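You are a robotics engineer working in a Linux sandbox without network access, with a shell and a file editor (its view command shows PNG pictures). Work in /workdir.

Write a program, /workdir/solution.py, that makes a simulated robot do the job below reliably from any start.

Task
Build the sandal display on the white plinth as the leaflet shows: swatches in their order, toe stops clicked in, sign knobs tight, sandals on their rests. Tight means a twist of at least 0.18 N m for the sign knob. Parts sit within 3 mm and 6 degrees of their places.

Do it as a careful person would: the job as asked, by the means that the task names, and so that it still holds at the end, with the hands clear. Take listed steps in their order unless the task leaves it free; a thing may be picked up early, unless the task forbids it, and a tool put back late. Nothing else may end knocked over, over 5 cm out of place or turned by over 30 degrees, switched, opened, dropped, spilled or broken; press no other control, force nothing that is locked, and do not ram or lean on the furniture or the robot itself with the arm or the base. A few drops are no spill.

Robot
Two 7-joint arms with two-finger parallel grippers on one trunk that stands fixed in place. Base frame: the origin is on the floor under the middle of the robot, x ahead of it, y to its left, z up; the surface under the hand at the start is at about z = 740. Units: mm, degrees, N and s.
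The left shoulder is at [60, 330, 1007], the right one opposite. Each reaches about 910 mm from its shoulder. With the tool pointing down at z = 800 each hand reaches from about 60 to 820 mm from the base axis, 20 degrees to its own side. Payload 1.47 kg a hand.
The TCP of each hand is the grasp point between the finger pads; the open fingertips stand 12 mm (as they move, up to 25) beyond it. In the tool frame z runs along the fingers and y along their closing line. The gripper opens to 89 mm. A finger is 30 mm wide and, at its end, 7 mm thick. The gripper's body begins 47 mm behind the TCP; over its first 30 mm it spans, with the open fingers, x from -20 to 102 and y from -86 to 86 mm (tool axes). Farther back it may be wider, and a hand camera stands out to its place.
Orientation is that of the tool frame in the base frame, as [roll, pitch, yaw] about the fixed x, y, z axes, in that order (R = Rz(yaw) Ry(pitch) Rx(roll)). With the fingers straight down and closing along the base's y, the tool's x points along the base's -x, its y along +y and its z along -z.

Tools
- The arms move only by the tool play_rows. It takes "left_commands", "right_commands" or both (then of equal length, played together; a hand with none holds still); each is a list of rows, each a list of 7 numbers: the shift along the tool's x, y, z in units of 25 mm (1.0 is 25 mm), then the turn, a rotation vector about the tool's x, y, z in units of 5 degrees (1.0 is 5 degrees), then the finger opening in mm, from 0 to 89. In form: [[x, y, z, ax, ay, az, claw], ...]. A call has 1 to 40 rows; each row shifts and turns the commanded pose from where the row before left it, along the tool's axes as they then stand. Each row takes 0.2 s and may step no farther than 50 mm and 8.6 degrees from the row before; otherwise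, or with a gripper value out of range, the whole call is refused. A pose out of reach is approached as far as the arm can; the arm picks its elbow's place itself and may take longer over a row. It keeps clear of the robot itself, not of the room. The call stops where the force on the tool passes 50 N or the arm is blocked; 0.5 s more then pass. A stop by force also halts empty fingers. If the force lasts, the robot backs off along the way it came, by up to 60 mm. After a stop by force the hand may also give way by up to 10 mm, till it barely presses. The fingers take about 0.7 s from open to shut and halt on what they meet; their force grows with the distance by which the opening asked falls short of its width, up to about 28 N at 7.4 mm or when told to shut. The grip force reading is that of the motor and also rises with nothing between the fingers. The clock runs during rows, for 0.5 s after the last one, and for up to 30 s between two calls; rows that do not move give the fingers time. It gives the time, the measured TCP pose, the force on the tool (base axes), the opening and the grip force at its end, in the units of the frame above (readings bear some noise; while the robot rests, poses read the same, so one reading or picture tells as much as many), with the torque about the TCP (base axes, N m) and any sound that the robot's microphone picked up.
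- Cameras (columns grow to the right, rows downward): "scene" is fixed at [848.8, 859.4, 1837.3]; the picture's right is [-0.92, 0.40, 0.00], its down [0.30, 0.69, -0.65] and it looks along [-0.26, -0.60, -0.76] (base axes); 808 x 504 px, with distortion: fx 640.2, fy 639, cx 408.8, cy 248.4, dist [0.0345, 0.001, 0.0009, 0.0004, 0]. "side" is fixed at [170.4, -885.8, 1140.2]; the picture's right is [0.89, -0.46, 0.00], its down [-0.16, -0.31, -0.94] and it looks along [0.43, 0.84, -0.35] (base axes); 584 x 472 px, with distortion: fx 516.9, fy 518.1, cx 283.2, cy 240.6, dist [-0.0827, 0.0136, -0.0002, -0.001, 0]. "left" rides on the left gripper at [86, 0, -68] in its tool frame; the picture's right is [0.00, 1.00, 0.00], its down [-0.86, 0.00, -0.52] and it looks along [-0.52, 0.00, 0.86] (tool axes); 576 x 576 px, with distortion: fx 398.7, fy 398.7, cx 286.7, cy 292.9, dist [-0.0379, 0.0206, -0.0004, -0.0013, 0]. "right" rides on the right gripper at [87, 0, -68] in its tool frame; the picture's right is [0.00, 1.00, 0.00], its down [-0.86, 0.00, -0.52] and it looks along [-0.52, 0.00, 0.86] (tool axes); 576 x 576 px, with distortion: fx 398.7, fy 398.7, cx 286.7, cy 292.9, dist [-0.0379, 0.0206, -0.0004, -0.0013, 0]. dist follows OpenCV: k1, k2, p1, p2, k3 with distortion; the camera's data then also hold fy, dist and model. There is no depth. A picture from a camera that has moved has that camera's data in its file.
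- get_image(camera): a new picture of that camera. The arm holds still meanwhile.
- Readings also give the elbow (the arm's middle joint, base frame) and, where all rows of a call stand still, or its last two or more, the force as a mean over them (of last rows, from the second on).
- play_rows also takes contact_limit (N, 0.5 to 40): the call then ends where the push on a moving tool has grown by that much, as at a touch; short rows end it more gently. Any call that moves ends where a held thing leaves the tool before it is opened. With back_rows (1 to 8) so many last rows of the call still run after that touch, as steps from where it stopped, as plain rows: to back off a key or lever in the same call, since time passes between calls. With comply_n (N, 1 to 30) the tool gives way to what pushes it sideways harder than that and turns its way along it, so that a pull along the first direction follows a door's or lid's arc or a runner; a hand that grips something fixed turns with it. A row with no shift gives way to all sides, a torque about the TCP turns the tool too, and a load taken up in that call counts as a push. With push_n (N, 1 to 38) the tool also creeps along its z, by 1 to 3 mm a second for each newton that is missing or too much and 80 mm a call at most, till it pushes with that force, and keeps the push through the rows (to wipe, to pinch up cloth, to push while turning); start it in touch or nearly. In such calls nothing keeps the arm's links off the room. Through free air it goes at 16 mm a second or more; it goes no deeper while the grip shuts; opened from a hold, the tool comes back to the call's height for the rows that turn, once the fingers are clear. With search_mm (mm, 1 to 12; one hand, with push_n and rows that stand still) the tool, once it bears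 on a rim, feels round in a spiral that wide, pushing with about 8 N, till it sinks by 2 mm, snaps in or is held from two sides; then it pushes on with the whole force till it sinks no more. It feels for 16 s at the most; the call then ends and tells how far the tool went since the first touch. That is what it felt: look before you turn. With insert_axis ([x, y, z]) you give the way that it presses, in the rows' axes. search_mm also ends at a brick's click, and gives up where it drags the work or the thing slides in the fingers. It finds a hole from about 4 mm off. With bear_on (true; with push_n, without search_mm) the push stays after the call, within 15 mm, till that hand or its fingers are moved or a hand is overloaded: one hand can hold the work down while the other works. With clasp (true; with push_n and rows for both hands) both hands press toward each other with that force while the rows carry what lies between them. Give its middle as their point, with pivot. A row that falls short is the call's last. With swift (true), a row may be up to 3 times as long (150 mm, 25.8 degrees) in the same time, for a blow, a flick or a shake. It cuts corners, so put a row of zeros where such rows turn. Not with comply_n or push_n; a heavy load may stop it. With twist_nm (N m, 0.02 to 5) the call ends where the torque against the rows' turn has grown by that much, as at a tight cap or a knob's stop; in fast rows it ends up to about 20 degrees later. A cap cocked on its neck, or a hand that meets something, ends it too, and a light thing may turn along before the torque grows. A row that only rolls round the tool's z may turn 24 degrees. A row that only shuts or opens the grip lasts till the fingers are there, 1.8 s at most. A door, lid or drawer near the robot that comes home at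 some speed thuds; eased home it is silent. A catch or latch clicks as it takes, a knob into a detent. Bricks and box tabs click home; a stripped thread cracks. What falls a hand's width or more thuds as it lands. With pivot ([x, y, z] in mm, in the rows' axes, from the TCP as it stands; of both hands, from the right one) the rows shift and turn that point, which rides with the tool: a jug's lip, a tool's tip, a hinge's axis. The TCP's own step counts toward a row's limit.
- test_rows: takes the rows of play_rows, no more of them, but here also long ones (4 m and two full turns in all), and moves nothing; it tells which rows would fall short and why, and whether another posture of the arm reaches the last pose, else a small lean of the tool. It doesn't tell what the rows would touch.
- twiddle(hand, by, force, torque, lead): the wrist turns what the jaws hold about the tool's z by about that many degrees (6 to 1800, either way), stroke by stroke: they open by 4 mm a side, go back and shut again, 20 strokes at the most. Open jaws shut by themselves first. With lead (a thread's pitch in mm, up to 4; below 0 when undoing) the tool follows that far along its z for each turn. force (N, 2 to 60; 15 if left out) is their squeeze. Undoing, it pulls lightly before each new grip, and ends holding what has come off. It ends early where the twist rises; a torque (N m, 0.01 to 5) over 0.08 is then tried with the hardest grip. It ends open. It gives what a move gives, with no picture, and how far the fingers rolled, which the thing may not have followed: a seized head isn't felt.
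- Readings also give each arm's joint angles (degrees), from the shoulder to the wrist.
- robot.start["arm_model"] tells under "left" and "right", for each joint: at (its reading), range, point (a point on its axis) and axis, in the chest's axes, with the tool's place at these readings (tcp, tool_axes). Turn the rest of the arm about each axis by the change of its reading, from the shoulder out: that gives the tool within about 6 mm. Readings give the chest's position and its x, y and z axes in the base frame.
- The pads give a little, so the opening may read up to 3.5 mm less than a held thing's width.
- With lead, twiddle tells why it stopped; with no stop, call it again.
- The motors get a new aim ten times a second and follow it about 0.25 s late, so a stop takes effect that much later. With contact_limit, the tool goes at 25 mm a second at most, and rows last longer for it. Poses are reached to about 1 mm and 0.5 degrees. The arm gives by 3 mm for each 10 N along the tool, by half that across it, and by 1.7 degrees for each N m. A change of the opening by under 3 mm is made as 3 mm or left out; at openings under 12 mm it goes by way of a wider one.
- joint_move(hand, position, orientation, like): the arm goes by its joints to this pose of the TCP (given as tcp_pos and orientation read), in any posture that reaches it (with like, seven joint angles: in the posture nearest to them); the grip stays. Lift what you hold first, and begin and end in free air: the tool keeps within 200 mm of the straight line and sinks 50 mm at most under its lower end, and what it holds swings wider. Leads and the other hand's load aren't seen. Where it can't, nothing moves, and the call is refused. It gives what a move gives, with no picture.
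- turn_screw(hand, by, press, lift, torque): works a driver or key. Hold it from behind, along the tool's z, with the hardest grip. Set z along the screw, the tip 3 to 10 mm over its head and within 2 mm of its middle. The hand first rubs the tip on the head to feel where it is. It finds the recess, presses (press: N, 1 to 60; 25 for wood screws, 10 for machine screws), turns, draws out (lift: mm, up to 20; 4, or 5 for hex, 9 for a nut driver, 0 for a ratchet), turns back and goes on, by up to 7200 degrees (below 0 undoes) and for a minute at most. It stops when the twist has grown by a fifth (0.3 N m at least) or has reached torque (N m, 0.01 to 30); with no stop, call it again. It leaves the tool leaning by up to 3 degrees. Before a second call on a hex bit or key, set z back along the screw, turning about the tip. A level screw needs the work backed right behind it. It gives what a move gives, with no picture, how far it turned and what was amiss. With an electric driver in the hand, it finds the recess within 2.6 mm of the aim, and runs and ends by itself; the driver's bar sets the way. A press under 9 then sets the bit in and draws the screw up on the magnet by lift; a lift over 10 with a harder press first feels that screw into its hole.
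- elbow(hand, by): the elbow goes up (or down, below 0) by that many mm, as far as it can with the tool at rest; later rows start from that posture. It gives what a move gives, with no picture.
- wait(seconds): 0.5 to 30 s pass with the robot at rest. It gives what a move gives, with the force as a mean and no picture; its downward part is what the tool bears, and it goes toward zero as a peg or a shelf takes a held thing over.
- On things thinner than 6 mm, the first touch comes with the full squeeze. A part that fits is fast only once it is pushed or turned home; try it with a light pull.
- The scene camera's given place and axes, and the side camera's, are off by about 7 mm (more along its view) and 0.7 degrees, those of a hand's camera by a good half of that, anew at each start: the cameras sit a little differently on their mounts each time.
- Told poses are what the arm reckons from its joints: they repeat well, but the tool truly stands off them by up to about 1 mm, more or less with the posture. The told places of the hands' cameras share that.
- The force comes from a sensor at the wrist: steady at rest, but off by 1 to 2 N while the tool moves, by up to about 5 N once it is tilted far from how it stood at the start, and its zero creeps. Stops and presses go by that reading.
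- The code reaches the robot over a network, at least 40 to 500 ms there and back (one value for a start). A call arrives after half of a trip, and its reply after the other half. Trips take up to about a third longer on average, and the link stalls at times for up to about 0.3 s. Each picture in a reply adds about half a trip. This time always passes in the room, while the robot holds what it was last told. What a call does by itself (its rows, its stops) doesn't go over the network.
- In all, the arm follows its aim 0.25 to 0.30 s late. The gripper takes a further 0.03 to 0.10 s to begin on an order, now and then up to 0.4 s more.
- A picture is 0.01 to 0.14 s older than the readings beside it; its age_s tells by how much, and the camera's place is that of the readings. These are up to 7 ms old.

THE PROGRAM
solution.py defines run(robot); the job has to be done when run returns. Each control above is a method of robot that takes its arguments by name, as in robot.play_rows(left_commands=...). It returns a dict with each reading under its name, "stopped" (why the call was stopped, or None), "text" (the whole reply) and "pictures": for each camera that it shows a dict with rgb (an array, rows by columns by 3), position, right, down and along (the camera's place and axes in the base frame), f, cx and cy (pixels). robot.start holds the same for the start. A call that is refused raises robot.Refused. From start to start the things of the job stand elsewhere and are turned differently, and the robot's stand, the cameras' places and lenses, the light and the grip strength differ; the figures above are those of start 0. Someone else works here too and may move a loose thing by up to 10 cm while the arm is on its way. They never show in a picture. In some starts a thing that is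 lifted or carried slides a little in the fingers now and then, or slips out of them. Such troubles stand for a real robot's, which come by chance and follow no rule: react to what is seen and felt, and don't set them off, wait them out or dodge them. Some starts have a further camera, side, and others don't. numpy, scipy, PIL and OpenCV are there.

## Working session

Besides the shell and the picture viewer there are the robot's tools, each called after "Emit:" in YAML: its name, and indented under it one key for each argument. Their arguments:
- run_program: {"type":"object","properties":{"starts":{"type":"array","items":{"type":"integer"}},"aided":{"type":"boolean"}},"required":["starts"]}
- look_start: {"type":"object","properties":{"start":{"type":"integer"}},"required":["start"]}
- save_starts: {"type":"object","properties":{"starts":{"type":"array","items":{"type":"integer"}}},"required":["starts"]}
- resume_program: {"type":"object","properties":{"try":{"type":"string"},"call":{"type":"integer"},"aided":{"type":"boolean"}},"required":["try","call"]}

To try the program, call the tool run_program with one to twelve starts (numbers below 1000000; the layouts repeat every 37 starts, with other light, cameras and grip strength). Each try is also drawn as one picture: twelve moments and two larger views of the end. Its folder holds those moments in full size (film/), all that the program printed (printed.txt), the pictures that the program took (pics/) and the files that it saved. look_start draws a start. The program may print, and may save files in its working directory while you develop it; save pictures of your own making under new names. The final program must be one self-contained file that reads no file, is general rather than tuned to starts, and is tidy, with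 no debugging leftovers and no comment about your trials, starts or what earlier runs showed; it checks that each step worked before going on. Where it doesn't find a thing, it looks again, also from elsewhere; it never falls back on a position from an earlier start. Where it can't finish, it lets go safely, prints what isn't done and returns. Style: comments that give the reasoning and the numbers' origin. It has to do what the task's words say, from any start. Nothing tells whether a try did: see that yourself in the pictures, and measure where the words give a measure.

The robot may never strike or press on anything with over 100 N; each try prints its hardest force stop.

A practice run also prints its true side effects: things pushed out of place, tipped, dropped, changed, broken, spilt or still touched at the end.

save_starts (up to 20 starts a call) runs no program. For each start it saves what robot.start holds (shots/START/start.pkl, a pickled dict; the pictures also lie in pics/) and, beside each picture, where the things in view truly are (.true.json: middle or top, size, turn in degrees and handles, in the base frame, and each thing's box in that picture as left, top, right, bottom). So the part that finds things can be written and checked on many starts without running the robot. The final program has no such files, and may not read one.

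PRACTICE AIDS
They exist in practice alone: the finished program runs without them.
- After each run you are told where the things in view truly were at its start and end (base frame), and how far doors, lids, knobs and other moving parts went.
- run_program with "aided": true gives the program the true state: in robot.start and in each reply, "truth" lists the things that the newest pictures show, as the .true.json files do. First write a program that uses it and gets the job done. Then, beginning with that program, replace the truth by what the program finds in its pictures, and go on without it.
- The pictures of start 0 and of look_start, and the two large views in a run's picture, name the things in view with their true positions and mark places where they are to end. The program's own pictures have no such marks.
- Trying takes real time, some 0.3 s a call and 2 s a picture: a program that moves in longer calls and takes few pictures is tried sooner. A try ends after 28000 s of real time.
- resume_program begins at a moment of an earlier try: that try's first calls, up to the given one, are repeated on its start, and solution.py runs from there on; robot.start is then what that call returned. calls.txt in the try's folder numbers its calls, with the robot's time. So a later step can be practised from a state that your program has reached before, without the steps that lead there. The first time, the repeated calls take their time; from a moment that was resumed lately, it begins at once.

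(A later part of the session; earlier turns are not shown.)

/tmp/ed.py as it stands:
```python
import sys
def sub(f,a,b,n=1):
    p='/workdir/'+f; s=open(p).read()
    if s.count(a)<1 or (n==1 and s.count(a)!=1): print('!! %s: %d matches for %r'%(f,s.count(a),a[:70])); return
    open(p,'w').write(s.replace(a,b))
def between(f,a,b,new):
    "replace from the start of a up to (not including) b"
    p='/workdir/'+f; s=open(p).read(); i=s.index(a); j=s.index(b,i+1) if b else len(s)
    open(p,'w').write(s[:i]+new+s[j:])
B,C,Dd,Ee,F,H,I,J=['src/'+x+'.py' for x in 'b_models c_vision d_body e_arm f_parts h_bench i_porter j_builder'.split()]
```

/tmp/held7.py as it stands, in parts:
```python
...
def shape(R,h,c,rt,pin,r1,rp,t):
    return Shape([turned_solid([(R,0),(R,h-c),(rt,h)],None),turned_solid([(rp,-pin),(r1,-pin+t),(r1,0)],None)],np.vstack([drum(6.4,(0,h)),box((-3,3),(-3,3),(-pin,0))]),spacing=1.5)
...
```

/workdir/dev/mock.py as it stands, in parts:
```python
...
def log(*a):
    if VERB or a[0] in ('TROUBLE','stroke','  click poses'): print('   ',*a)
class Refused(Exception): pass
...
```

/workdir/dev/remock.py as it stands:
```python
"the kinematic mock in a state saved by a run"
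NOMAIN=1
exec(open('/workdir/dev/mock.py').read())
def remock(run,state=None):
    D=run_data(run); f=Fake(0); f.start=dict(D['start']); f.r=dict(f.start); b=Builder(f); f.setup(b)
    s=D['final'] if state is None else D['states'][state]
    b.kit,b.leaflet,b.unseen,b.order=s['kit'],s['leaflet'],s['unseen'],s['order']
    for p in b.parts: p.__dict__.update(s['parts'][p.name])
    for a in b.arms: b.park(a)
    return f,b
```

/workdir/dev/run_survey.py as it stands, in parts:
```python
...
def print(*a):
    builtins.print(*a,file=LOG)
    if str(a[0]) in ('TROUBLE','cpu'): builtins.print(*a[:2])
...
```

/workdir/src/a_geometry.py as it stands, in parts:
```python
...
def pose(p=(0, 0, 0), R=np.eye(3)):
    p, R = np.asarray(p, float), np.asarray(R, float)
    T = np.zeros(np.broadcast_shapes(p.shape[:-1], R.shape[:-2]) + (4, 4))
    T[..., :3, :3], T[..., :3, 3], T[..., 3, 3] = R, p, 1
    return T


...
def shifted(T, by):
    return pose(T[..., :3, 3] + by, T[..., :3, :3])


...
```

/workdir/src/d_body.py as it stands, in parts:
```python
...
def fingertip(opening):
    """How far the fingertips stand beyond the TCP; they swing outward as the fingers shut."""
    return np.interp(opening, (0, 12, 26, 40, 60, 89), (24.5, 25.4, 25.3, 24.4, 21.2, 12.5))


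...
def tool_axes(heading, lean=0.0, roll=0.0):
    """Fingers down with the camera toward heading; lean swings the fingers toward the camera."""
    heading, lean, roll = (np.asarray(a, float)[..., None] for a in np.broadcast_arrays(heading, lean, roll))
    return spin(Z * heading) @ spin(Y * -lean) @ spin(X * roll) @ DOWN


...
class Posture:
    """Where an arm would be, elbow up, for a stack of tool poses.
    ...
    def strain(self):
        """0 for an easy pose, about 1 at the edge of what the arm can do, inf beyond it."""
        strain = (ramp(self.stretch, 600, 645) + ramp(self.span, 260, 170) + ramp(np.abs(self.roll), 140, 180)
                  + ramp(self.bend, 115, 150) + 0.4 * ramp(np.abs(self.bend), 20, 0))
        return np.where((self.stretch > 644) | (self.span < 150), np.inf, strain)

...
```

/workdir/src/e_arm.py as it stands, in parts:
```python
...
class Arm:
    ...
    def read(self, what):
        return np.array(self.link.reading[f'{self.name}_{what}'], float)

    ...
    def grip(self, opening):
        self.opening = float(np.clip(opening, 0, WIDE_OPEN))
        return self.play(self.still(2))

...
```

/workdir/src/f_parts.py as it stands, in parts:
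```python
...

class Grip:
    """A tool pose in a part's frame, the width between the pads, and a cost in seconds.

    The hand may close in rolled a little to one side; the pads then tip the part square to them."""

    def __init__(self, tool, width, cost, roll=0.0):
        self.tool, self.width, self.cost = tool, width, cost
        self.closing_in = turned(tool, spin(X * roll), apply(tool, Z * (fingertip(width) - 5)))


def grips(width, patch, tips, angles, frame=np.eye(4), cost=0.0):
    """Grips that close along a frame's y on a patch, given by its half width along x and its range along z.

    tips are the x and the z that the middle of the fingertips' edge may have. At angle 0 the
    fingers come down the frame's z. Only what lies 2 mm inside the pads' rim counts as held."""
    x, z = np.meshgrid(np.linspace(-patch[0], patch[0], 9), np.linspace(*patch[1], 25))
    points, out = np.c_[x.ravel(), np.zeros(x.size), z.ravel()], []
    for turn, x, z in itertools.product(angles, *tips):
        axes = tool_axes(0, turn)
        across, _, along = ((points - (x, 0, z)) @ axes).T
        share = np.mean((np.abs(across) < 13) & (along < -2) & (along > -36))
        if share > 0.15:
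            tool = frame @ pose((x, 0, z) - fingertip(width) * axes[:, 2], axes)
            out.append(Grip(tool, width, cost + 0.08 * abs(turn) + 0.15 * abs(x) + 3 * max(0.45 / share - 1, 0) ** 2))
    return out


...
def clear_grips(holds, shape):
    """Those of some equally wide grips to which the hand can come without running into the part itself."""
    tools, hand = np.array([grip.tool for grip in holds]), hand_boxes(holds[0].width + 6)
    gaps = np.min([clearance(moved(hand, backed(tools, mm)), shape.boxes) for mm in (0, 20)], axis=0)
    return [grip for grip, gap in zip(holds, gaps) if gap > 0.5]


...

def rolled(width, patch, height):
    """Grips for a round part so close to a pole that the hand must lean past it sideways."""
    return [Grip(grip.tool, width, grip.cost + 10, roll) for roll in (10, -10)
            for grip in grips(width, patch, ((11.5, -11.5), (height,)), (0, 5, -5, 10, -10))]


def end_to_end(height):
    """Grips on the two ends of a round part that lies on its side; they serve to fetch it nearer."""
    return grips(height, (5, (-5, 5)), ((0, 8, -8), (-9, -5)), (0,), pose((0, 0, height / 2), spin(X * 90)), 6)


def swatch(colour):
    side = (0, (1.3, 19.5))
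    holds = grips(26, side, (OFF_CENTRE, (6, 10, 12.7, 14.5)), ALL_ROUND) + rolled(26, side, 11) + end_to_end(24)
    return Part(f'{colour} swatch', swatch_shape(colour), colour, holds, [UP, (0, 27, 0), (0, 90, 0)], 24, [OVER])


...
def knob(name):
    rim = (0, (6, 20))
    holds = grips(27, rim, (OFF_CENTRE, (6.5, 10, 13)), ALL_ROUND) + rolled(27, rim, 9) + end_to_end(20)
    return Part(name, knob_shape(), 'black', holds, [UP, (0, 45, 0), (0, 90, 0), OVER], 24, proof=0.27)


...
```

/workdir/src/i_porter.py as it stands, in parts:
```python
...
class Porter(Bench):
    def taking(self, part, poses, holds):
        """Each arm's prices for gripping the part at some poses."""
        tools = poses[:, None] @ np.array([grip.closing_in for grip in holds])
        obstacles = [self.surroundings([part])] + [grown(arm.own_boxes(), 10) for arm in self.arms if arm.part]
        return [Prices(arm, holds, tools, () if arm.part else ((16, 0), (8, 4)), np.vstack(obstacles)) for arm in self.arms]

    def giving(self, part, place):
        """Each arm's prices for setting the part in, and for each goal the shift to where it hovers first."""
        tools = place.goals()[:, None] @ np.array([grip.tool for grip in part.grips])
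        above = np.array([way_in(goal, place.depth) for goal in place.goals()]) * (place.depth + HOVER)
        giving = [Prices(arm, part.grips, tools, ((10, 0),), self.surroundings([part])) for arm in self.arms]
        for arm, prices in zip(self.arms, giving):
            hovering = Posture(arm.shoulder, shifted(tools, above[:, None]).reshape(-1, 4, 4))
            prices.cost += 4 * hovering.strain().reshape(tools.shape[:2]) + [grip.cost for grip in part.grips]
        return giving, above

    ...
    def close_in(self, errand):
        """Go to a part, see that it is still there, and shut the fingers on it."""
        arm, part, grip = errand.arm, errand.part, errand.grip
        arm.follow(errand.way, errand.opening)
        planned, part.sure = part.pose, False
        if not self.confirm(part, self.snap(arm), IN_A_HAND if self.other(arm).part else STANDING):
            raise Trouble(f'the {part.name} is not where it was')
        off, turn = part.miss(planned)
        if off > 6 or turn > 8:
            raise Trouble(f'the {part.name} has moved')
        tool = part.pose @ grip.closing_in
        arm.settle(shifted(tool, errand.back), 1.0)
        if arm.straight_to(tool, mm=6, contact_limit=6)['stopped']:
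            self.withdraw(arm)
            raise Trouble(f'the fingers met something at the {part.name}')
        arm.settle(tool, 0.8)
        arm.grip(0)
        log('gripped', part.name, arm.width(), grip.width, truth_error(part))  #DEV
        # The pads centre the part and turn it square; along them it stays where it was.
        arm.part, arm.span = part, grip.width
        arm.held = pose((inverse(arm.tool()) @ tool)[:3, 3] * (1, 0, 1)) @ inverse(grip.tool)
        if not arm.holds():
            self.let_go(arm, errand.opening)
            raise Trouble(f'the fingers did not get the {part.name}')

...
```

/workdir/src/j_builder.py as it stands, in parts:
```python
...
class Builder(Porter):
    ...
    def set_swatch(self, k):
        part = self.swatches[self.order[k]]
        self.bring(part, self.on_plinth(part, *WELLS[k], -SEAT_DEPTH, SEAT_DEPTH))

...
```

```bash
cd /workdir; cat > /tmp/e2.py <<'E'
exec(open('/tmp/ed.py').read())
# rough grips
between(F,"class Grip:","def grips(",'''class Grip:
    """A tool pose in a part's frame, the width between the pads, and a cost in seconds.

    A rough grip does not hold the part square, so it serves only to fetch it to a better place."""

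    def __init__(self, tool, width, cost, rough=False):
        self.tool, self.width, self.cost, self.rough = tool, width, cost, rough


''')
between(F,"def rolled(","def end_to_end",'''def rolled(diameter, top):
    """Rough grips for a round part so close to a pole that the hand must lean past it sideways.

    One fingertip meets its side 7 mm up, and the other pad its upper rim."""
    holds = []
    for roll, lean, x in itertools.product((10, -10, 20, -20, 30, -30), (0, 5, -5, 10, -10, 20, -20), (0, 6, -6, 11, -11)):
        cos, sin = np.cos(np.radians(roll)), np.sin(np.radians(abs(roll)))
        width, beyond = diameter * cos + (top - 7) * sin, (top - 7) / 2 * cos - diameter / 2 * sin
        axes = tool_axes(0, lean, roll)
        tool = pose((x, 0, (top + 7) / 2) + (max(beyond, 0) + 2 - fingertip(width)) * axes[:, 2], axes)
        holds.append(Grip(tool, round(width, 1), 10 + 0.3 * abs(roll) + 0.15 * abs(x), rough=True))
    return holds


''')
sub(F,"rolled(26, side, 11)","rolled(26, 19.5)")
sub(F,"rolled(27, rim, 9)","rolled(27, 20)")
sub(I,"[grip.closing_in for grip in holds]","[grip.tool for grip in holds]")
sub(I,"part.pose @ grip.closing_in","part.pose @ grip.tool")
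sub(I,"""        for arm, prices in zip(self.arms, giving):
            hovering = Posture(arm.shoulder, shifted(tools, above[:, None]).reshape(-1, 4, 4))
            prices.cost += 4 * hovering.strain().reshape(tools.shape[:2]) + [grip.cost for grip in part.grips]
""","""        costs = [np.inf if grip.rough and not isinstance(place, Stopover) else grip.cost for grip in part.grips]
        for arm, prices in zip(self.arms, giving):
            hovering = Posture(arm.shoulder, shifted(tools, above[:, None]).reshape(-1, 4, 4))
            prices.cost += 4 * hovering.strain().reshape(tools.shape[:2]) + costs
""")
E
python /tmp/e2.py; cat > /tmp/t1.py <<'E'
exec(open('/workdir/dev/remock.py').read())
f,b=remock('030_start257'); p=b.swatches['red']; p.sure=True
print([(g.width) for g in p.grips if g.rough].__len__(), set(g.width for g in p.grips if g.rough))
t0=time.time(); b.set_swatch(1); print(time.time()-t0)
E
V=1 python /tmp/t1.py; (timeout 500 python dev/fallen.py 1 stop,post,pole 14 > /tmp/f1.txt 2>&1 &  timeout 500 python dev/fallen.py 1 knob,rest,sign,holder,swatch 8 > /tmp/f2.txt 2>&1; wait); cat /tmp/f1.txt /tmp/f2.txt | cut -c1-170
```

```text
170 {np.float64(27.8), np.float64(28.8), np.float64(28.7)}
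    miss red swatch 535.4 -8.1 1.9 
    TROUBLE no grip brings the red swatch to its place
    miss red swatch 535.4 -8.1 1.9 
    TROUBLE no grip brings the red swatch to its place
    miss red swatch 535.4 -8.1 1.9 
    TROUBLE no grip brings the red swatch to its place
    miss red swatch 535.4 -8.1 1.9 
    TROUBLE no grip brings the red swatch to its place
    miss red swatch 535.4 -8.1 1.9 
    TROUBLE no grip brings the red swatch to its place
    miss red swatch 535.4 -8.1 1.9 
    TROUBLE no grip brings the red swatch to its place
    TROUBLE no grip brings the left toe stop to its place
    TROUBLE no grip brings the left toe stop to its place
    TROUBLE no grip brings the left toe stop to its place
    TROUBLE no grip brings the left toe stop to its place
    TROUBLE no grip brings the left toe stop to its place
    TROUBLE no grip brings the left toe stop to its place
0 stop 1 layout 23 [ 595. -105.] [-59. 110.   7.] tilt 90 dir 71 [] FAILED no grip brings the left toe stop to its place cpu 27
0 post 1 layout 29 [545. -55.] [33. 11.  8.] tilt 90 dir -128 ['R'] ok cpu 0
0 pole 1 layout 29 [545. -55.] [ 22. 173. -10.] tilt 90 dir -175 ['L'] ok cpu 0
    TROUBLE no grip brings the left toe stop to its place
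    TROUBLE no grip brings the left toe stop to its place
    TROUBLE no grip brings the left toe stop to its place
    TROUBLE no grip brings the left toe stop to its place
    TROUBLE no grip brings the left toe stop to its place
    TROUBLE no grip brings the left toe stop to its place
1 stop 1 layout 23 [ 595. -105.] [-109.  293.   -9.] tilt 90 dir -78 [] FAILED no grip brings the left toe stop to its place cpu 33
    TROUBLE no grip brings the short post to its place
    TROUBLE no grip brings the short post to its place
    TROUBLE no grip brings the short post to its place
    TROUBLE no grip brings the short post to its place
    TROUBLE no grip brings the short post to its place
    TROUBLE no grip brings the short post to its place
1 post 1 layout 20 [545. -55.] [ 29. 172.  -8.] tilt 90 dir 176 [] FAILED no grip brings the short post to its place cpu 11
/workdir/src/e_arm.py:239: UserWarning: Gimbal lock detected. Setting third angle to zero since it is not possible to uniquely determine all angles.
  reply = self.link.call('play_rows', **{f'{self.name}_commands': rows[at:at + 40]}, **options)
1 pole 1 layout 20 [545. -55.] [ 58. 303. -10.] tilt 90 dir -39 ['L'] ok cpu 0
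    TROUBLE no grip brings the right toe stop to its place
    TROUBLE no grip brings the right toe stop to its place
    TROUBLE no grip brings the right toe stop to its place
    TROUBLE no grip brings the right toe stop to its place
    TROUBLE no grip brings the right toe stop to its place
    TROUBLE no grip brings the right toe stop to its place
2 stop -1 layout 9 [545.  95.] [ -91. -311.   -9.] tilt 90 dir -37 [] FAILED no grip brings the right toe stop to its place cpu 23
2 post 1 layout 11 [595. -55.] [-52.  52.   8.] tilt 90 dir 86 ['R'] ok cpu 0
    TROUBLE no grip brings the left sign pole to its place
    TROUBLE no grip brings the left sign pole to its place
    TROUBLE no grip brings the left sign pole to its place
    TROUBLE no grip brings the left sign pole to its place
    TROUBLE no grip brings the left sign pole to its place
    TROUBLE no grip brings the left sign pole to its place
2 pole 1 layout 11 [595. -55.] [111. 283. -10.] tilt 90 dir -85 [] FAILED no grip brings the left sign pole to its place cpu 4
    TROUBLE no grip brings the right toe stop to its place
    TROUBLE no grip brings the right toe stop to its place
    TROUBLE no grip brings the right toe stop to its place
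    TROUBLE no grip brings the right toe stop to its place
    TROUBLE no grip brings the right toe stop to its place
    TROUBLE no grip brings the right toe stop to its place
3 stop -1 layout 33 [595. -55.] [ -77. -301.  -10.] tilt 90 dir 146 [] FAILED no grip brings the right toe stop to its place cpu 23
3 post -1 layout 32 [595.  45.] [ 88. -82.   8.] tilt 90 dir -136 ['R'] ok cpu 0
3 pole -1 layout 32 [595.  45.] [  99. -240.  -10.] tilt 90 dir -124 ['R'] ok cpu 0
    TROUBLE no grip brings the right toe stop to its place
    TROUBLE no grip brings the right toe stop to its place
    TROUBLE no grip brings the right toe stop to its place
    TROUBLE no grip brings the right toe stop to its place
    TROUBLE no grip brings the right toe stop to its place
    TROUBLE no grip brings the right toe stop to its place
4 stop -1 layout 26 [595.  45.] [-160. -207.   -9.] tilt 90 dir 88 [] FAILED no grip brings the right toe stop to its place cpu 28
4 post -1 layout 11 [595. -55.] [-27. -80.   8.] tilt 90 dir -59 ['R'] ok cpu 0
4 pole -1 layout 11 [595. -55.] [  71. -336.  -10.] tilt 90 dir -39 ['R'] ok cpu 0
5 stop -1 layout 5 [445.  45.] [  55. -319.   -9.] tilt 90 dir 20 ['R'] ok cpu 1
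    TROUBLE no grip brings the short post to its place
    TROUBLE no grip brings the short post to its place
    TROUBLE no grip brings the short post to its place
    TROUBLE no grip brings the short post to its place
    TROUBLE no grip brings the short post to its place
    TROUBLE no grip brings the short post to its place
5 post 1 layout 13 [595.  95.] [-47.  53.   8.] tilt 90 dir 39 [] FAILED no grip brings the short post to its place cpu 7
    TROUBLE no grip brings the left sign pole to its place
    TROUBLE no grip brings the left sign pole to its place
    TROUBLE no grip brings the left sign pole to its place
    TROUBLE no grip brings the left sign pole to its place
    TROUBLE no grip brings the left sign pole to its place
    TROUBLE no grip brings the left sign pole to its place
5 pole 1 layout 13 [595.  95.] [125. 270. -10.] tilt 90 dir -88 [] FAILED no grip brings the left sign pole to its place cpu 4
    TROUBLE no grip brings the right toe stop to its place
    TROUBLE no grip brings the right toe stop to its place
    TROUBLE no grip brings the right toe stop to its place
    TROUBLE no grip brings the right toe stop to its place
    TROUBLE no grip brings the right toe stop to its place
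    TROUBLE no grip brings the right toe stop to its place
6 stop -1 layout 24 [545.  -5.] [-82.  -8.   7.] tilt 90 dir -167 [] FAILED no grip brings the right toe stop to its place cpu 29
    TROUBLE no grip brings the short post to its place
    TROUBLE no grip brings the short post to its place
    TROUBLE no grip brings the short post to its place
    TROUBLE no grip brings the short post to its place
    TROUBLE no grip brings the short post to its place
    TROUBLE no grip brings the short post to its place
6 post 1 layout 25 [545.  95.] [35. 81.  8.] tilt 90 dir -180 [] FAILED no grip brings the short post to its place cpu 11
6 pole 1 layout 25 [545.  95.] [ 45. 304. -10.] tilt 90 dir 21 ['L'] ok cpu 0
    TROUBLE no grip brings the left toe stop to its place
    TROUBLE no grip brings the left toe stop to its place
    TROUBLE no grip brings the left toe stop to its place
    TROUBLE no grip brings the left toe stop to its place
    TROUBLE no grip brings the left toe stop to its place
    TROUBLE no grip brings the left toe stop to its place
7 stop 1 layout 1 [545. -55.] [-137.  163.  -10.] tilt 90 dir 1 [] FAILED no grip brings the left toe stop to its place cpu 33
    TROUBLE no grip brings the short post to its place
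    TROUBLE no grip brings the short post to its place
    TROUBLE no grip brings the short post to its place
    TROUBLE no grip brings the short post to its place
    TROUBLE no grip brings the short post to its place
    TROUBLE no grip brings the short post to its place
7 post 1 layout 27 [495.  45.] [109. 358.  -8.] tilt 90 dir -72 [] FAILED no grip brings the short post to its place cpu 12
7 pole 1 layout 27 [495.  45.] [ 53. 319. -10.] tilt 90 dir 147 ['L'] ok cpu 0
    TROUBLE no grip brings the right toe stop to its place
    TROUBLE no grip brings the right toe stop to its place
    TROUBLE no grip brings the right toe stop to its place
    TROUBLE no grip brings the right toe stop to its place
    TROUBLE no grip brings the right toe stop to its place
    TROUBLE no grip brings the right toe stop to its place
8 stop -1 layout 1 [545. -55.] [ -25. -295.   -9.] tilt 90 dir -118 [] FAILED no grip brings the right toe stop to its place cpu 23
    TROUBLE no grip brings the short post to its place
    TROUBLE no grip brings the short post to its place
    TROUBLE no grip brings the short post to its place
    TROUBLE no grip brings the short post to its place
    TROUBLE no grip brings the short post to its place
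    TROUBLE no grip brings the short post to its place
8 post 1 layout 12 [445.  -5.] [-21.  77.   8.] tilt 90 dir -116 [] FAILED no grip brings the short post to its place cpu 15
8 pole 1 layout 12 [445.  -5.] [ 92. 269. -10.] tilt 90 dir 111 ['L'] ok cpu 0
    TROUBLE no grip brings the right toe stop to its place
    TROUBLE no grip brings the right toe stop to its place
    TROUBLE no grip brings the right toe stop to its place
    TROUBLE no grip brings the right toe stop to its place
    TROUBLE no grip brings the right toe stop to its place
    TROUBLE no grip brings the right toe stop to its place
9 stop -1 layout 15 [545. -55.] [ -81. -280.   -9.] tilt 90 dir 23 [] FAILED no grip brings the right toe stop to its place cpu 24
9 post -1 layout 11 [595. -55.] [-68. -22.   8.] tilt 90 dir 92 ['R'] ok cpu 0
9 pole -1 layout 11 [595. -55.] [ 154. -316.  -10.] tilt 90 dir -88 ['R'] ok cpu 0
    TROUBLE no grip brings the left toe stop to its place
    TROUBLE no grip brings the left toe stop to its place
    TROUBLE no grip brings the left toe stop to its place
    TROUBLE no grip brings the left toe stop to its place
    TROUBLE no grip brings the left toe stop to its place
    TROUBLE no grip brings the left toe stop to its place
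10 stop 1 layout 36 [ 545. -105.] [ 12. 382.  -9.] tilt 90 dir -172 [] FAILED no grip brings the left toe stop to its place cpu 34
10 post 1 layout 26 [595.  45.] [46. 37.  8.] tilt 90 dir 85 ['L'] ok cpu 0
    TROUBLE no grip brings the left sign pole to its place
    TROUBLE no grip brings the left sign pole to its place
    TROUBLE no grip brings the left sign pole to its place
    TROUBLE no grip brings the left sign pole to its place
    TROUBLE no grip brings the left sign pole to its place
    TROUBLE no grip brings the left sign pole to its place
10 pole 1 layout 26 [595.  45.] [202. 259. -19.] tilt 90 dir 87 [] FAILED no grip brings the left sign pole to its place cpu 5
11 stop 1 layout 9 [545.  95.] [-95. 416.  -9.] tilt 90 dir -74 ['L'] ok cpu 2
11 post -1 layout 20 [545. -55.] [ 132. -196.   -8.] tilt 90 dir 138 ['R'] ok cpu 0
11 pole -1 layout 20 [545. -55.] [ 130. -311.  -10.] tilt 90 dir -73 ['R'] ok cpu 0
    TROUBLE no grip brings the right toe stop to its place
    TROUBLE no grip brings the right toe stop to its place
    TROUBLE no grip brings the right toe stop to its place
    TROUBLE no grip brings the right toe stop to its place
    TROUBLE no grip brings the right toe stop to its place
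    TROUBLE no grip brings the right toe stop to its place
12 stop -1 layout 32 [595.  45.] [ -58. -296.   -9.] tilt 90 dir 37 [] FAILED no grip brings the right toe stop to its place cpu 20
12 post -1 layout 3 [495.  -5.] [-27. -39.   8.] tilt 90 dir -93 ['Lair'] ok cpu 3
    TROUBLE no grip brings the right sign pole to its place
    TROUBLE no grip brings the right sign pole to its place
    TROUBLE no grip brings the right sign pole to its place
    TROUBLE no grip brings the right sign pole to its place
    TROUBLE no grip brings the right sign pole to its place
    TROUBLE no grip brings the right sign pole to its place
12 pole -1 layout 3 [495.  -5.] [  79. -187.  -10.] tilt 90 dir -3 [] FAILED no grip brings the right sign pole to its place cpu 7
    TROUBLE no grip brings the left toe stop to its place
    TROUBLE no grip brings the left toe stop to its place
    TROUBLE no grip brings the left toe stop to its place
    TROUBLE no grip brings the left toe stop to its place
    TROUBLE no grip brings the left toe stop to its place
    TROUBLE no grip brings the left toe stop to its place
13 stop 1 layout 6 [595.  -5.] [ 17. 357.  -9.] tilt 90 dir 10 [] FAILED no grip brings the left toe stop to its place cpu 21
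13 post -1 layout 33 [595. -55.] [-62. -66.   8.] tilt 90 dir -148 ['L'] ok cpu 0
13 pole -1 layout 33 [595. -55.] [  -4. -348.  -10.] tilt 90 dir 16 ['R'] ok cpu 0
    stroke left 20 64 -64
0 knob 1 layout 31 [ 545. -105.] [-96. 363.  -2.] tilt 90 dir 10 ['Lstop', 'L'] ok cpu 6
0 rest -1 layout 28 [545. -55.] [  62. -299.   10.] tilt 1 dir 1 ['R'] ok cpu 0
    TROUBLE no grip brings the sign to its place
    TROUBLE no grip brings the sign to its place
    TROUBLE no grip brings the sign to its place
    TROUBLE no grip brings the sign to its place
    TROUBLE no grip brings the sign to its place
    TROUBLE no grip brings the sign to its place
0 sign 1 layout 18 [545.  -5.] [126. -41.   7.] tilt 90 dir -36 [] FAILED no grip brings the sign to its place cpu 2
0 holder 1 layout 4 [495.  95.] [-132. -407.   -3.] tilt 0 dir 0 ['L'] ok cpu 0
0 swatch -1 layout 12 [445.  -5.] [22.  5. 13.] tilt 90 dir -163 ['Rstop', 'R'] ok cpu 13
    TROUBLE no grip brings the right sign knob to its place
    TROUBLE no grip brings the right sign knob to its place
    TROUBLE no grip brings the right sign knob to its place
    TROUBLE no grip brings the right sign knob to its place
    TROUBLE no grip brings the right sign knob to its place
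    TROUBLE no grip brings the right sign knob to its place
1 knob -1 layout 14 [545.  95.] [  99. -106.   10.] tilt 180 dir 17 [] FAILED no grip brings the right sign knob to its place cpu 45
1 rest -1 layout 36 [ 545. -105.] [ 31. -86.  26.] tilt 1 dir 7 ['R'] ok cpu 0
1 sign 1 layout 11 [595. -55.] [144. 246.   7.] tilt 90 dir 133 ['L'] ok cpu 0
1 holder 1 layout 14 [545.  95.] [-129. -178.   -4.] tilt 90 dir -118 ['Lstop', 'L'] ok cpu 7
1 swatch 1 layout 25 [545.  95.] [ 80. -92.  14.] tilt 90 dir 100 ['Lstop', 'L'] ok cpu 8
    stroke right 10 64 -64
2 knob -1 layout 23 [ 595. -105.] [-144. -329.   -6.] tilt 0 dir 0 ['R'] ok cpu 1
2 rest 1 layout 15 [545. -55.] [-8. 13. 27.] tilt 90 dir -78 ['R'] ok cpu 0
2 sign -1 layout 9 [545.  95.] [128. 260.   7.] tilt 90 dir -21 ['L'] ok cpu 0
2 holder 1 layout 36 [ 545. -105.] [-136. -384.    9.] tilt 90 dir 46 ['Rstop', 'R'] ok cpu 6
2 swatch 1 layout 19 [ 595. -105.] [102. -18.  14.] tilt 90 dir -134 ['Rstop', 'R'] ok cpu 8
    TROUBLE no grip brings the right sign knob to its place
    TROUBLE no grip brings the right sign knob to its place
    TROUBLE no grip brings the right sign knob to its place
    TROUBLE no grip brings the right sign knob to its place
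    TROUBLE no grip brings the right sign knob to its place
    TROUBLE no grip brings the right sign knob to its place
3 knob -1 layout 33 [595. -55.] [-136. -296.   -6.] tilt 180 dir -51 [] FAILED no grip brings the right sign knob to its place cpu 30
3 rest -1 layout 23 [ 595. -105.] [  24. -299.   11.] tilt 90 dir -94 ['Rair'] ok cpu 1
    TROUBLE no grip brings the sign to its place
    TROUBLE no grip brings the sign to its place
    TROUBLE no grip brings the sign to its place
    TROUBLE no grip brings the sign to its place
    TROUBLE no grip brings the sign to its place
    TROUBLE no grip brings the sign to its place
3 sign 1 layout 36 [ 545. -105.] [125.  11.   7.] tilt 90 dir 141 [] FAILED no grip brings the sign to its place cpu 4
3 holder 1 layout 30 [595.  45.] [-116. -277.    9.] tilt 90 dir 21 ['Rstop', 'R'] ok cpu 6
3 swatch -1 layout 0 [545.  -5.] [ 64. -47.  14.] tilt 90 dir 108 ['Lstop', 'L'] ok cpu 11
    stroke left 10 48 -48
4 knob 1 layout 10 [595.  45.] [-72. 364.  -2.] tilt 90 dir -36 ['Lstop', 'L'] ok cpu 3
    TROUBLE the left arm finds no way aside
4 rest 1 layout 20 [545. -55.] [ 4. 87. 27.] tilt 90 dir 73 ['Lair'] CRASH ], self.rest_place(side))
    ~~~~~~~~~~^^^^^^^^^^^^^^^^^^^^^^^^^^^^^^^^^^^^^^^^^
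  File "/workdir/src/i_porter.py", line 467, in bring
    self.locate(part)
    ~~~~~~~~~~~^^^^^^
  File "<string>", line 45, in _loc
  File "/workdir/src/h_bench.py", line 289, in close_look
    points = apply(part.pose, part.shape.middle + np.vstack([np.eye(3), -np.eye(3)]) * part.shape.size * 0.3)
  File "/workdir/src/a_geometry.py", line 51, in apply
    return np.asarray(points, float) @ T[:3, :3].T + T[:3, 3]
                                       ~^^^^^^^^
TypeError: 'NoneType' object is not subscriptable
 cpu 3
    TROUBLE no grip brings the sign to its place
    TROUBLE no grip brings the sign to its place
    TROUBLE no grip brings the sign to its place
    TROUBLE no grip brings the sign to its place
    TROUBLE no grip brings the sign to its place
    TROUBLE no grip brings the sign to its place
4 sign 1 layout 33 [595. -55.] [185. 168.   7.] tilt 90 dir 179 [] FAILED no grip brings the sign to its place cpu 2
4 holder -1 layout 33 [595. -55.] [-122. -468.    0.] tilt 90 dir -15 ['Rstop', 'R'] ok cpu 6
4 swatch -1 layout 34 [545.  -5.] [ -9. -95.  14.] tilt 90 dir -63 ['Rstop', 'R'] ok cpu 9
    TROUBLE no grip brings the right sign knob to its place
    TROUBLE no grip brings the right sign knob to its place
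    TROUBLE no grip brings the right sign knob to its place
    TROUBLE no grip brings the right sign knob to its place
    TROUBLE no grip brings the right sign knob to its place
    TROUBLE no grip brings the right sign knob to its place
5 knob -1 layout 17 [595. -55.] [  20. -100.   10.] tilt 180 dir 134 [] FAILED no grip brings the right sign knob to its place cpu 33
5 rest -1 layout 2 [445.  45.] [ -33. -267.   11.] tilt 90 dir 78 ['R'] ok cpu 0
    TROUBLE no grip brings the sign to its place
    TROUBLE no grip brings the sign to its place
    TROUBLE no grip brings the sign to its place
    TROUBLE no grip brings the sign to its place
    TROUBLE no grip brings the sign to its place
    TROUBLE no grip brings the sign to its place
5 sign 1 layout 15 [545. -55.] [173.  29.   7.] tilt 90 dir -4 [] FAILED no grip brings the sign to its place cpu 16
5 holder 1 layout 5 [445.  45.] [-120. -165.   -3.] tilt 0 dir 0 ['L'] ok cpu 0
5 swatch 1 layout 11 [595. -55.] [-32.  88.  13.] tilt 90 dir 67 ['Lstop', 'L'] ok cpu 13
    TROUBLE no grip brings the right sign knob to its place
    TROUBLE no grip brings the right sign knob to its place
    TROUBLE no grip brings the right sign knob to its place
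    TROUBLE no grip brings the right sign knob to its place
    TROUBLE no grip brings the right sign knob to its place
    TROUBLE no grip brings the right sign knob to its place
6 knob -1 layout 30 [595.  45.] [ -90. -279.   -6.] tilt 180 dir 144 [] FAILED no grip brings the right sign knob to its place cpu 41
6 rest -1 layout 14 [545.  95.] [   9. -103.   27.] tilt 90 dir 99 ['Rair'] ok cpu 3
6 sign -1 layout 2 [445.  45.] [161. 229.   7.] tilt 90 dir -39 ['Lair'] ok cpu 2
6 holder -1 layout 7 [495.  45.] [-104. -408.   -4.] tilt 90 dir -10 ['Rstop', 'Rstop', 'R'] ok cpu 29
6 swatch -1 layout 11 [595. -55.] [ 50. -90.  12.] tilt 0 dir 0 ['R'] ok cpu 2
    TROUBLE no grip brings the right sign knob to its place
    TROUBLE no grip brings the right sign knob to its place
    TROUBLE no grip brings the right sign knob to its place
    TROUBLE no grip brings the right sign knob to its place
    TROUBLE no grip brings the right sign knob to its place
    TROUBLE no grip brings the right sign knob to its place
7 knob -1 layout 16 [595.  45.] [ -54. -294.   -6.] tilt 180 dir 27 [] FAILED no grip brings the right sign knob to its place cpu 34
7 rest 1 layout 3 [495.  -5.] [16. 22. 27.] tilt 90 dir 115 ['Rair'] ok cpu 2
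    TROUBLE no grip brings the sign to its place
    TROUBLE no grip brings the sign to its place
    TROUBLE no grip brings the sign to its place
    TROUBLE no grip brings the sign to its place
    TROUBLE no grip brings the sign to its place
    TROUBLE no grip brings the sign to its place
7 sign 1 layout 28 [545. -55.] [143.  16.   7.] tilt 90 dir -26 [] FAILED no grip brings the sign to its place cpu 2
    TROUBLE no grip brings the ticket holder to its place
    TROUBLE no grip brings the ticket holder to its place
    TROUBLE no grip brings the ticket holder to its place
    TROUBLE no grip brings the ticket holder to its place
    TROUBLE no grip brings the ticket holder to its place
    TROUBLE no grip brings the ticket holder to its place
7 holder 1 layout 24 [545.  -5.] [-136. -169.    9.] tilt 90 dir -87 [] FAILED no grip brings the ticket holder to its place cpu 97
7 swatch -1 layout 21 [495.  45.] [122.  10.  12.] tilt 0 dir 0 ['L'] ok cpu 3Traceback (most recent call last):
  File "/tmp/t1.py", line 4, in <module>
    t0=time.time(); b.set_swatch(1); print(time.time()-t0)
                    ~~~~~~~~~~~~^^^
  File "/workdir/src/j_builder.py", line 69, in set_swatch
    self.bring(part, self.on_plinth(part, *WELLS[k], -SEAT_DEPTH, SEAT_DEPTH))
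    ~~~~~~~~~~^^^^^^^^^^^^^^^^^^^^^^^^^^^^^^^^^^^^^^^^^^^^^^^^^^^^^^^^^^^^^^^^
  File "/workdir/src/i_porter.py", line 470, in bring
    errand = self.next_errand(part, place, regripped)
  File "/workdir/src/i_porter.py", line 273, in next_errand
    raise Trouble(f'no grip brings the {part.name} to its place')
Trouble: no grip brings the red swatch to its place
```

```bash
cd /workdir; sed -i "s/if VERB or a\[0\] in ('TROUBLE','stroke','  click poses'): print/if VERB or (a[0] in ('TROUBLE','stroke','  click poses') and 'NOMAIN' not in globals()): print/" dev/mock.py; for f in runs/02[2-9]_*/log.txt runs/030_*/log.txt; do awk -v f=$f '/=====/{step=$0} /left the tool|slipped|come along|has left|slid/{print substr(f,6,12), substr(step,17,25), "|", substr($0,1,130); w=1} w&&/located|was not found/{print "        ->", substr($0,1,130); w=0}' $f; done | head -60
```

```text
025_start150 11 right shoe rest |  474  733     > play_rows stopped in row 6 (right hand): the held thing left the tool; the commanded pose is now the measured one 
025_start150 11 right shoe rest |  474  733 TROUBLE the right arm did not get there: stopped in row 6 (right hand): the held thing left the tool; the commanded pose
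        ->  595  884 TROUBLE the right shoe rest was not found
025_start158 15 right sign pole |  764 1181 TROUBLE the right sign pole did not come along
026_start148 1 experiment |   99  176 TROUBLE the right arm did not get there: the held thing left the tool
026_start148 1 experiment |  130  218 TROUBLE the left arm did not get there: the held thing left the tool
026_start148 1 experiment |  158  260 TROUBLE the right sign pole did not come along
026_start148 1 experiment |  191  305 TROUBLE the left arm did not get there: the held thing left the tool
026_start148 1 experiment |  223  348 TROUBLE the left arm did not get there: the held thing left the tool
026_start148 1 experiment |  248  383 TROUBLE the right shoe rest did not come along
        ->  275  414 located left sandal (array([-40.2, 213.5,  12.5]), 0.9, -2.1, '{err [ 1.  -1.3 -0.8] tilt 1/0 yaw -2/177}')
026_start148 1 experiment |  291  439 TROUBLE the left sandal has slipped out
        ->  323  482 located sign (array([151.6, 291.2,  12.2]), 0.7, -2.6, '{err [ 0.3 -0.1 -0. ] tilt 1/0 yaw -3/-92}')
026_start148 1 experiment |  336  501 TROUBLE the left arm did not get there: the held thing left the tool
026_start151 1 experiment |   96  162 TROUBLE the left arm did not get there: the held thing left the tool
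026_start151 1 experiment |  128  200 TROUBLE the right arm did not get there: the held thing left the tool
026_start151 1 experiment |  158  236 TROUBLE the left arm did not get there: the held thing left the tool
026_start151 1 experiment |  189  278 TROUBLE the right arm did not get there: the held thing left the tool
026_start151 1 experiment |  223  321 TROUBLE the right toe stop has slipped out
026_start151 1 experiment |  246  350 TROUBLE the left arm did not get there: the held thing left the tool
        ->  267  373 located right sandal (array([ -29.9, -220.4,   13.1]), 1.6, -0.4, '{err [ 0.3  0.2 -0.7] tilt 2/0 yaw -0/-180}')
026_start151 1 experiment |  285  400 TROUBLE the left arm did not get there: the held thing left the tool
026_start156 1 experiment |   92  166 TROUBLE the right arm did not get there: the held thing left the tool
026_start156 1 experiment |  124  206 TROUBLE the left arm did not get there: the held thing left the tool
026_start156 1 experiment |  153  244 TROUBLE the right arm did not get there: the held thing left the tool
026_start156 1 experiment |  175  275 TROUBLE the right arm did not get there: the held thing left the tool
026_start156 1 experiment |  203  316 TROUBLE the left arm did not get there: the held thing left the tool
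026_start156 1 experiment |  235  360 TROUBLE the left arm did not get there: the held thing left the tool
026_start156 1 experiment |  258  391 TROUBLE the left arm did not get there: the held thing left the tool
        ->  309  496 located left sandal (array([ -2.1, 211.7,  13.5]), 2.0, 176.8, '{err [-0.7 -0.3  0.3] tilt 2/0 yaw 177/-4}')
026_start156 1 experiment |  326  521 TROUBLE the left arm did not get there: the held thing left the tool
026_start164 1 experiment |   91  162 TROUBLE the left arm did not get there: the held thing left the tool
026_start164 1 experiment |  119  198 TROUBLE the right arm did not get there: the held thing left the tool
026_start164 1 experiment |  148  233 TROUBLE the left arm did not get there: the held thing left the tool
026_start164 1 experiment |  171  262 TROUBLE the left arm did not get there: the held thing left the tool
026_start164 1 experiment |  200  307 TROUBLE the right arm did not get there: the held thing left the tool
026_start164 1 experiment |  229  346 TROUBLE the right arm did not get there: the held thing left the tool
026_start164 1 experiment |  253  378 TROUBLE the left arm did not get there: the held thing left the tool
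026_start164 1 experiment |  273  405 TROUBLE the left arm did not get there: the held thing left the tool
        ->  298  431 located right sandal (array([  -0.5, -209.9,   13. ]), 0.4, -0.2, '{err [-0.3 -0.4 -1. ] tilt 0/0 yaw -0/-180}')
026_start164 1 experiment |  308  446 TROUBLE the right arm did not get there: the held thing left the tool
        ->  335  482 located sign (array([157.8, 304.5,  13.2]), 0.3, 0.1, '{err [-0.9 -0.9  0.2] tilt 0/0 yaw 0/-90}')
026_start164 1 experiment |  351  505 TROUBLE the left arm did not get there: the held thing left the tool
026_start167 1 experiment |   92  172 TROUBLE the right arm did not get there: the held thing left the tool
026_start167 1 experiment |  119  209 TROUBLE the left arm did not get there: the held thing left the tool
026_start167 1 experiment |  144  243 TROUBLE the right arm did not get there: the held thing left the tool
026_start167 1 experiment |  166  273 TROUBLE the right arm did not get there: the held thing left the tool
026_start167 1 experiment |  228  425 TROUBLE the left arm did not get there: the held thing left the tool
026_start167 1 experiment |  265  477 TROUBLE the left toe stop has slipped out
026_start167 1 experiment |  292  517 TROUBLE the right arm did not get there: the held thing left the tool
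026_start167 1 experiment |  314  550 TROUBLE the right arm did not get there: the held thing left the tool
        ->  341  583 located left sandal (array([-30.5, 220.5,  13.2]), 0.6, 0.3, '{err [-0.4  0.1  0. ] tilt 1/0 yaw 0/180}')
026_start167 1 experiment |  359  611 TROUBLE the left sandal has slipped out
        ->  384  647 located sign (array([158. , 305.2,  12. ]), 0.7, 0.0, '{err [ 0.6  0.5 -0.3] tilt 1/0 yaw 0/-90}')
026_start167 1 experiment |  402  669 TROUBLE the left arm did not get there: the held thing left the tool
027_start200 18 right sign knob | 1038 1622     > play_rows stopped in row 12 (right hand): the held thing left the tool; the commanded pose is now the measured one
027_start200 18 right sign knob | 1038 1622 TROUBLE the right arm did not get there: stopped in row 12 (right hand): the held thing left the tool; the commanded pos
        -> 1056 1650 located right sign knob (array([ -45.8, -288.1,   -7.4]), 6.0, 82.8, '')
027_start215 12 left toe stop |  380  649     > play_rows stopped in row 9 (left hand): the held thing left the tool; the commanded pose is now the measured one [
027_start215 12 left toe stop |  380  649 TROUBLE the left arm did not get there: stopped in row 9 (left hand): the held thing left the tool; the commanded pose i
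```

```bash
cd /workdir; for f in runs/027_*/log.txt runs/030_*/log.txt; do awk -v f=$f '/=====/{step=$0} /TROUBLE.*(left the tool|slipped|come along)/{print substr(f,6,12), substr(step,17,25), "|", substr($0,1,90); w=1} w&&/located|was not found/{print "        ->", substr($0,1,100); w=0}' $f; done; ls runs | sed 's/_start/ /' | awk '{a[$1]=a[$1]" "$2} END{for(k in a) print k,a[k]}' | sort | tail -12
```

```text
027_start200 18 right sign knob | 1038 1622 TROUBLE the right arm did not get there: stopped in row 12 (right hand): the hel
        -> 1056 1650 located right sign knob (array([ -45.8, -288.1,   -7.4]), 6.0, 82.8, '')
027_start215 12 left toe stop |  380  649 TROUBLE the left arm did not get there: stopped in row 9 (left hand): the held t
        ->  398  673 located left toe stop (array([-82.4, 291.5,  -8.7]), 89.8, -123.8, '')
027_start215 15 right sign pole |  603  952 TROUBLE the right sign pole has slipped out
        ->  623  989 located right sign pole (array([ 183.7, -138.1,  -10. ]), 89.8, 151.7, '{err [ 1.6 -0.8 -0
027_start216 5 swatch 5 of 5 |  275  470 TROUBLE the right arm did not get there: stopped in row 4 (right hand): the held
        ->  307  524 located yellow swatch (array([ 151.4, -330.9,   -4.5]), 0.7, -54.6, '{err [-0.5 -1.6 -0.9]
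030_start223 2 swatch 2 of 5 |  130  250 TROUBLE the right arm did not get there: stopped in row 8 (right hand): the held
        ->  148  278 located red swatch (array([ 138.5, -267.9,   -3.2]), 90.4, 6.0, '{err [-1.   0.8 -0.5] til
030_start223 8 left post |  353  621 TROUBLE the short post did not come along
        ->  384  677 located short post (array([ 19.2, 407.4,  22.1]), 0.9, 91.1, '{err [-1.3 -1.9  0.1] tilt 1
030_start223 15 right sign pole |  643 1103 TROUBLE the right arm did not get there: stopped in row 12 (right hand): the hel
        ->  675 1168 located right sign pole (array([113.8, -79.3,   5.2]), 90.1, -147.0, '{err [-0.8  1.4 -1.1
018  0
019  0
020  0
021  0 13
023  18 20 27 28 32 36 4 54 68 7
024  118 126 131 140
025  148 149 150 151 153 156 157 158 160 161 164 167
026  148 151 156 164 167
027  191 196 199 200 202 206 215 216 220
028  202
029  196
030  223 224 226 229 235 245 254 255 257
```

```bash
cd /workdir; for k in 1 2 3 4 6 9 13; do V=1 python dev/fallen.py 1 stop $k 2>&1 | grep -v "^  *miss\|Trace\|File\|\^\|~\|ZeroDiv\|Porter.recover" | cut -c1-200 | tail -8; done
```

```text
  diag Place 24 left take [90] give [0, 10, 20, 30, 38, 45, 55, 65] both 0 onward 1.0
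  diag Place 24 right take [90] give [0, 10, 20, 30, 38, 45, 55, 65] both 0 onward 1.0
  diag Stopover 144 left take [90] give [90] both 2 onward 0.0
  diag Stopover 144 right take [90] give [90] both 2 onward 0.0
    TROUBLE no grip brings the left toe stop to its place
 cpu 12
  diag Place 24 left take [] give [0, 10, 20, 30, 38, 45, 55, 65] both 0 onward 1.0
  diag Place 24 right take [] give [0, 10, 20, 30, 38, 45, 55, 65] both 0 onward 1.0
  diag Stopover 144 left take [] give [90] both 0 onward 0.0
  diag Stopover 144 right take [] give [90] both 0 onward 0.0
    TROUBLE no grip brings the right toe stop to its place
 cpu 8
  diag Place 24 left take [] give [0, 10, 20, 30, 38, 45, 55, 65] both 0 onward 1.0
  diag Place 24 right take [90] give [0, 10, 20, 30, 38, 45, 55, 65] both 0 onward 1.0
  diag Stopover 144 left take [] give [] both 0 onward 0.0
  diag Stopover 144 right take [90] give [90] both 2 onward 0.0
    TROUBLE no grip brings the right toe stop to its place
 cpu 8
  diag Place 24 left take [] give [0, 10, 20, 30, 38, 45, 55, 65] both 0 onward 1.0
  diag Place 24 right take [] give [0, 10, 20, 30, 38, 45, 55, 65] both 0 onward 1.0
  diag Stopover 144 left take [] give [] both 0 onward 0.0
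  diag Stopover 144 right take [] give [90] both 0 onward 0.0
    TROUBLE no grip brings the right toe stop to its place
 cpu 11
  diag Place 24 left take [] give [0, 10, 20, 30, 38, 45, 55, 65] both 0 onward 1.0
  diag Place 24 right take [] give [0, 10, 20, 30, 38, 45, 55, 65] both 0 onward 1.0
  diag Stopover 144 left take [] give [] both 0 onward 0.0
  diag Stopover 144 right take [] give [90] both 0 onward 0.0
    TROUBLE no grip brings the right toe stop to its place
 cpu 10
  diag Place 24 left take [] give [0, 10, 20, 30, 38, 45, 55, 65] both 0 onward 1.0
  diag Place 24 right take [] give [0, 10, 20, 30, 38, 45, 55, 65] both 0 onward 1.0
  diag Stopover 144 left take [] give [] both 0 onward 0.0
  diag Stopover 144 right take [] give [90] both 0 onward 0.0
    TROUBLE no grip brings the right toe stop to its place
 cpu 6
  diag Place 24 left take [90] give [0, 10, 20, 30, 38, 45, 55, 65] both 0 onward 1.0
  diag Place 24 right take [] give [0, 10, 20, 30, 38, 45, 55, 65] both 0 onward 1.0
  diag Stopover 144 left take [90] give [90] both 2 onward 0.0
  diag Stopover 144 right take [] give [] both 0 onward 0.0
    TROUBLE no grip brings the left toe stop to its place
 cpu 5
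```

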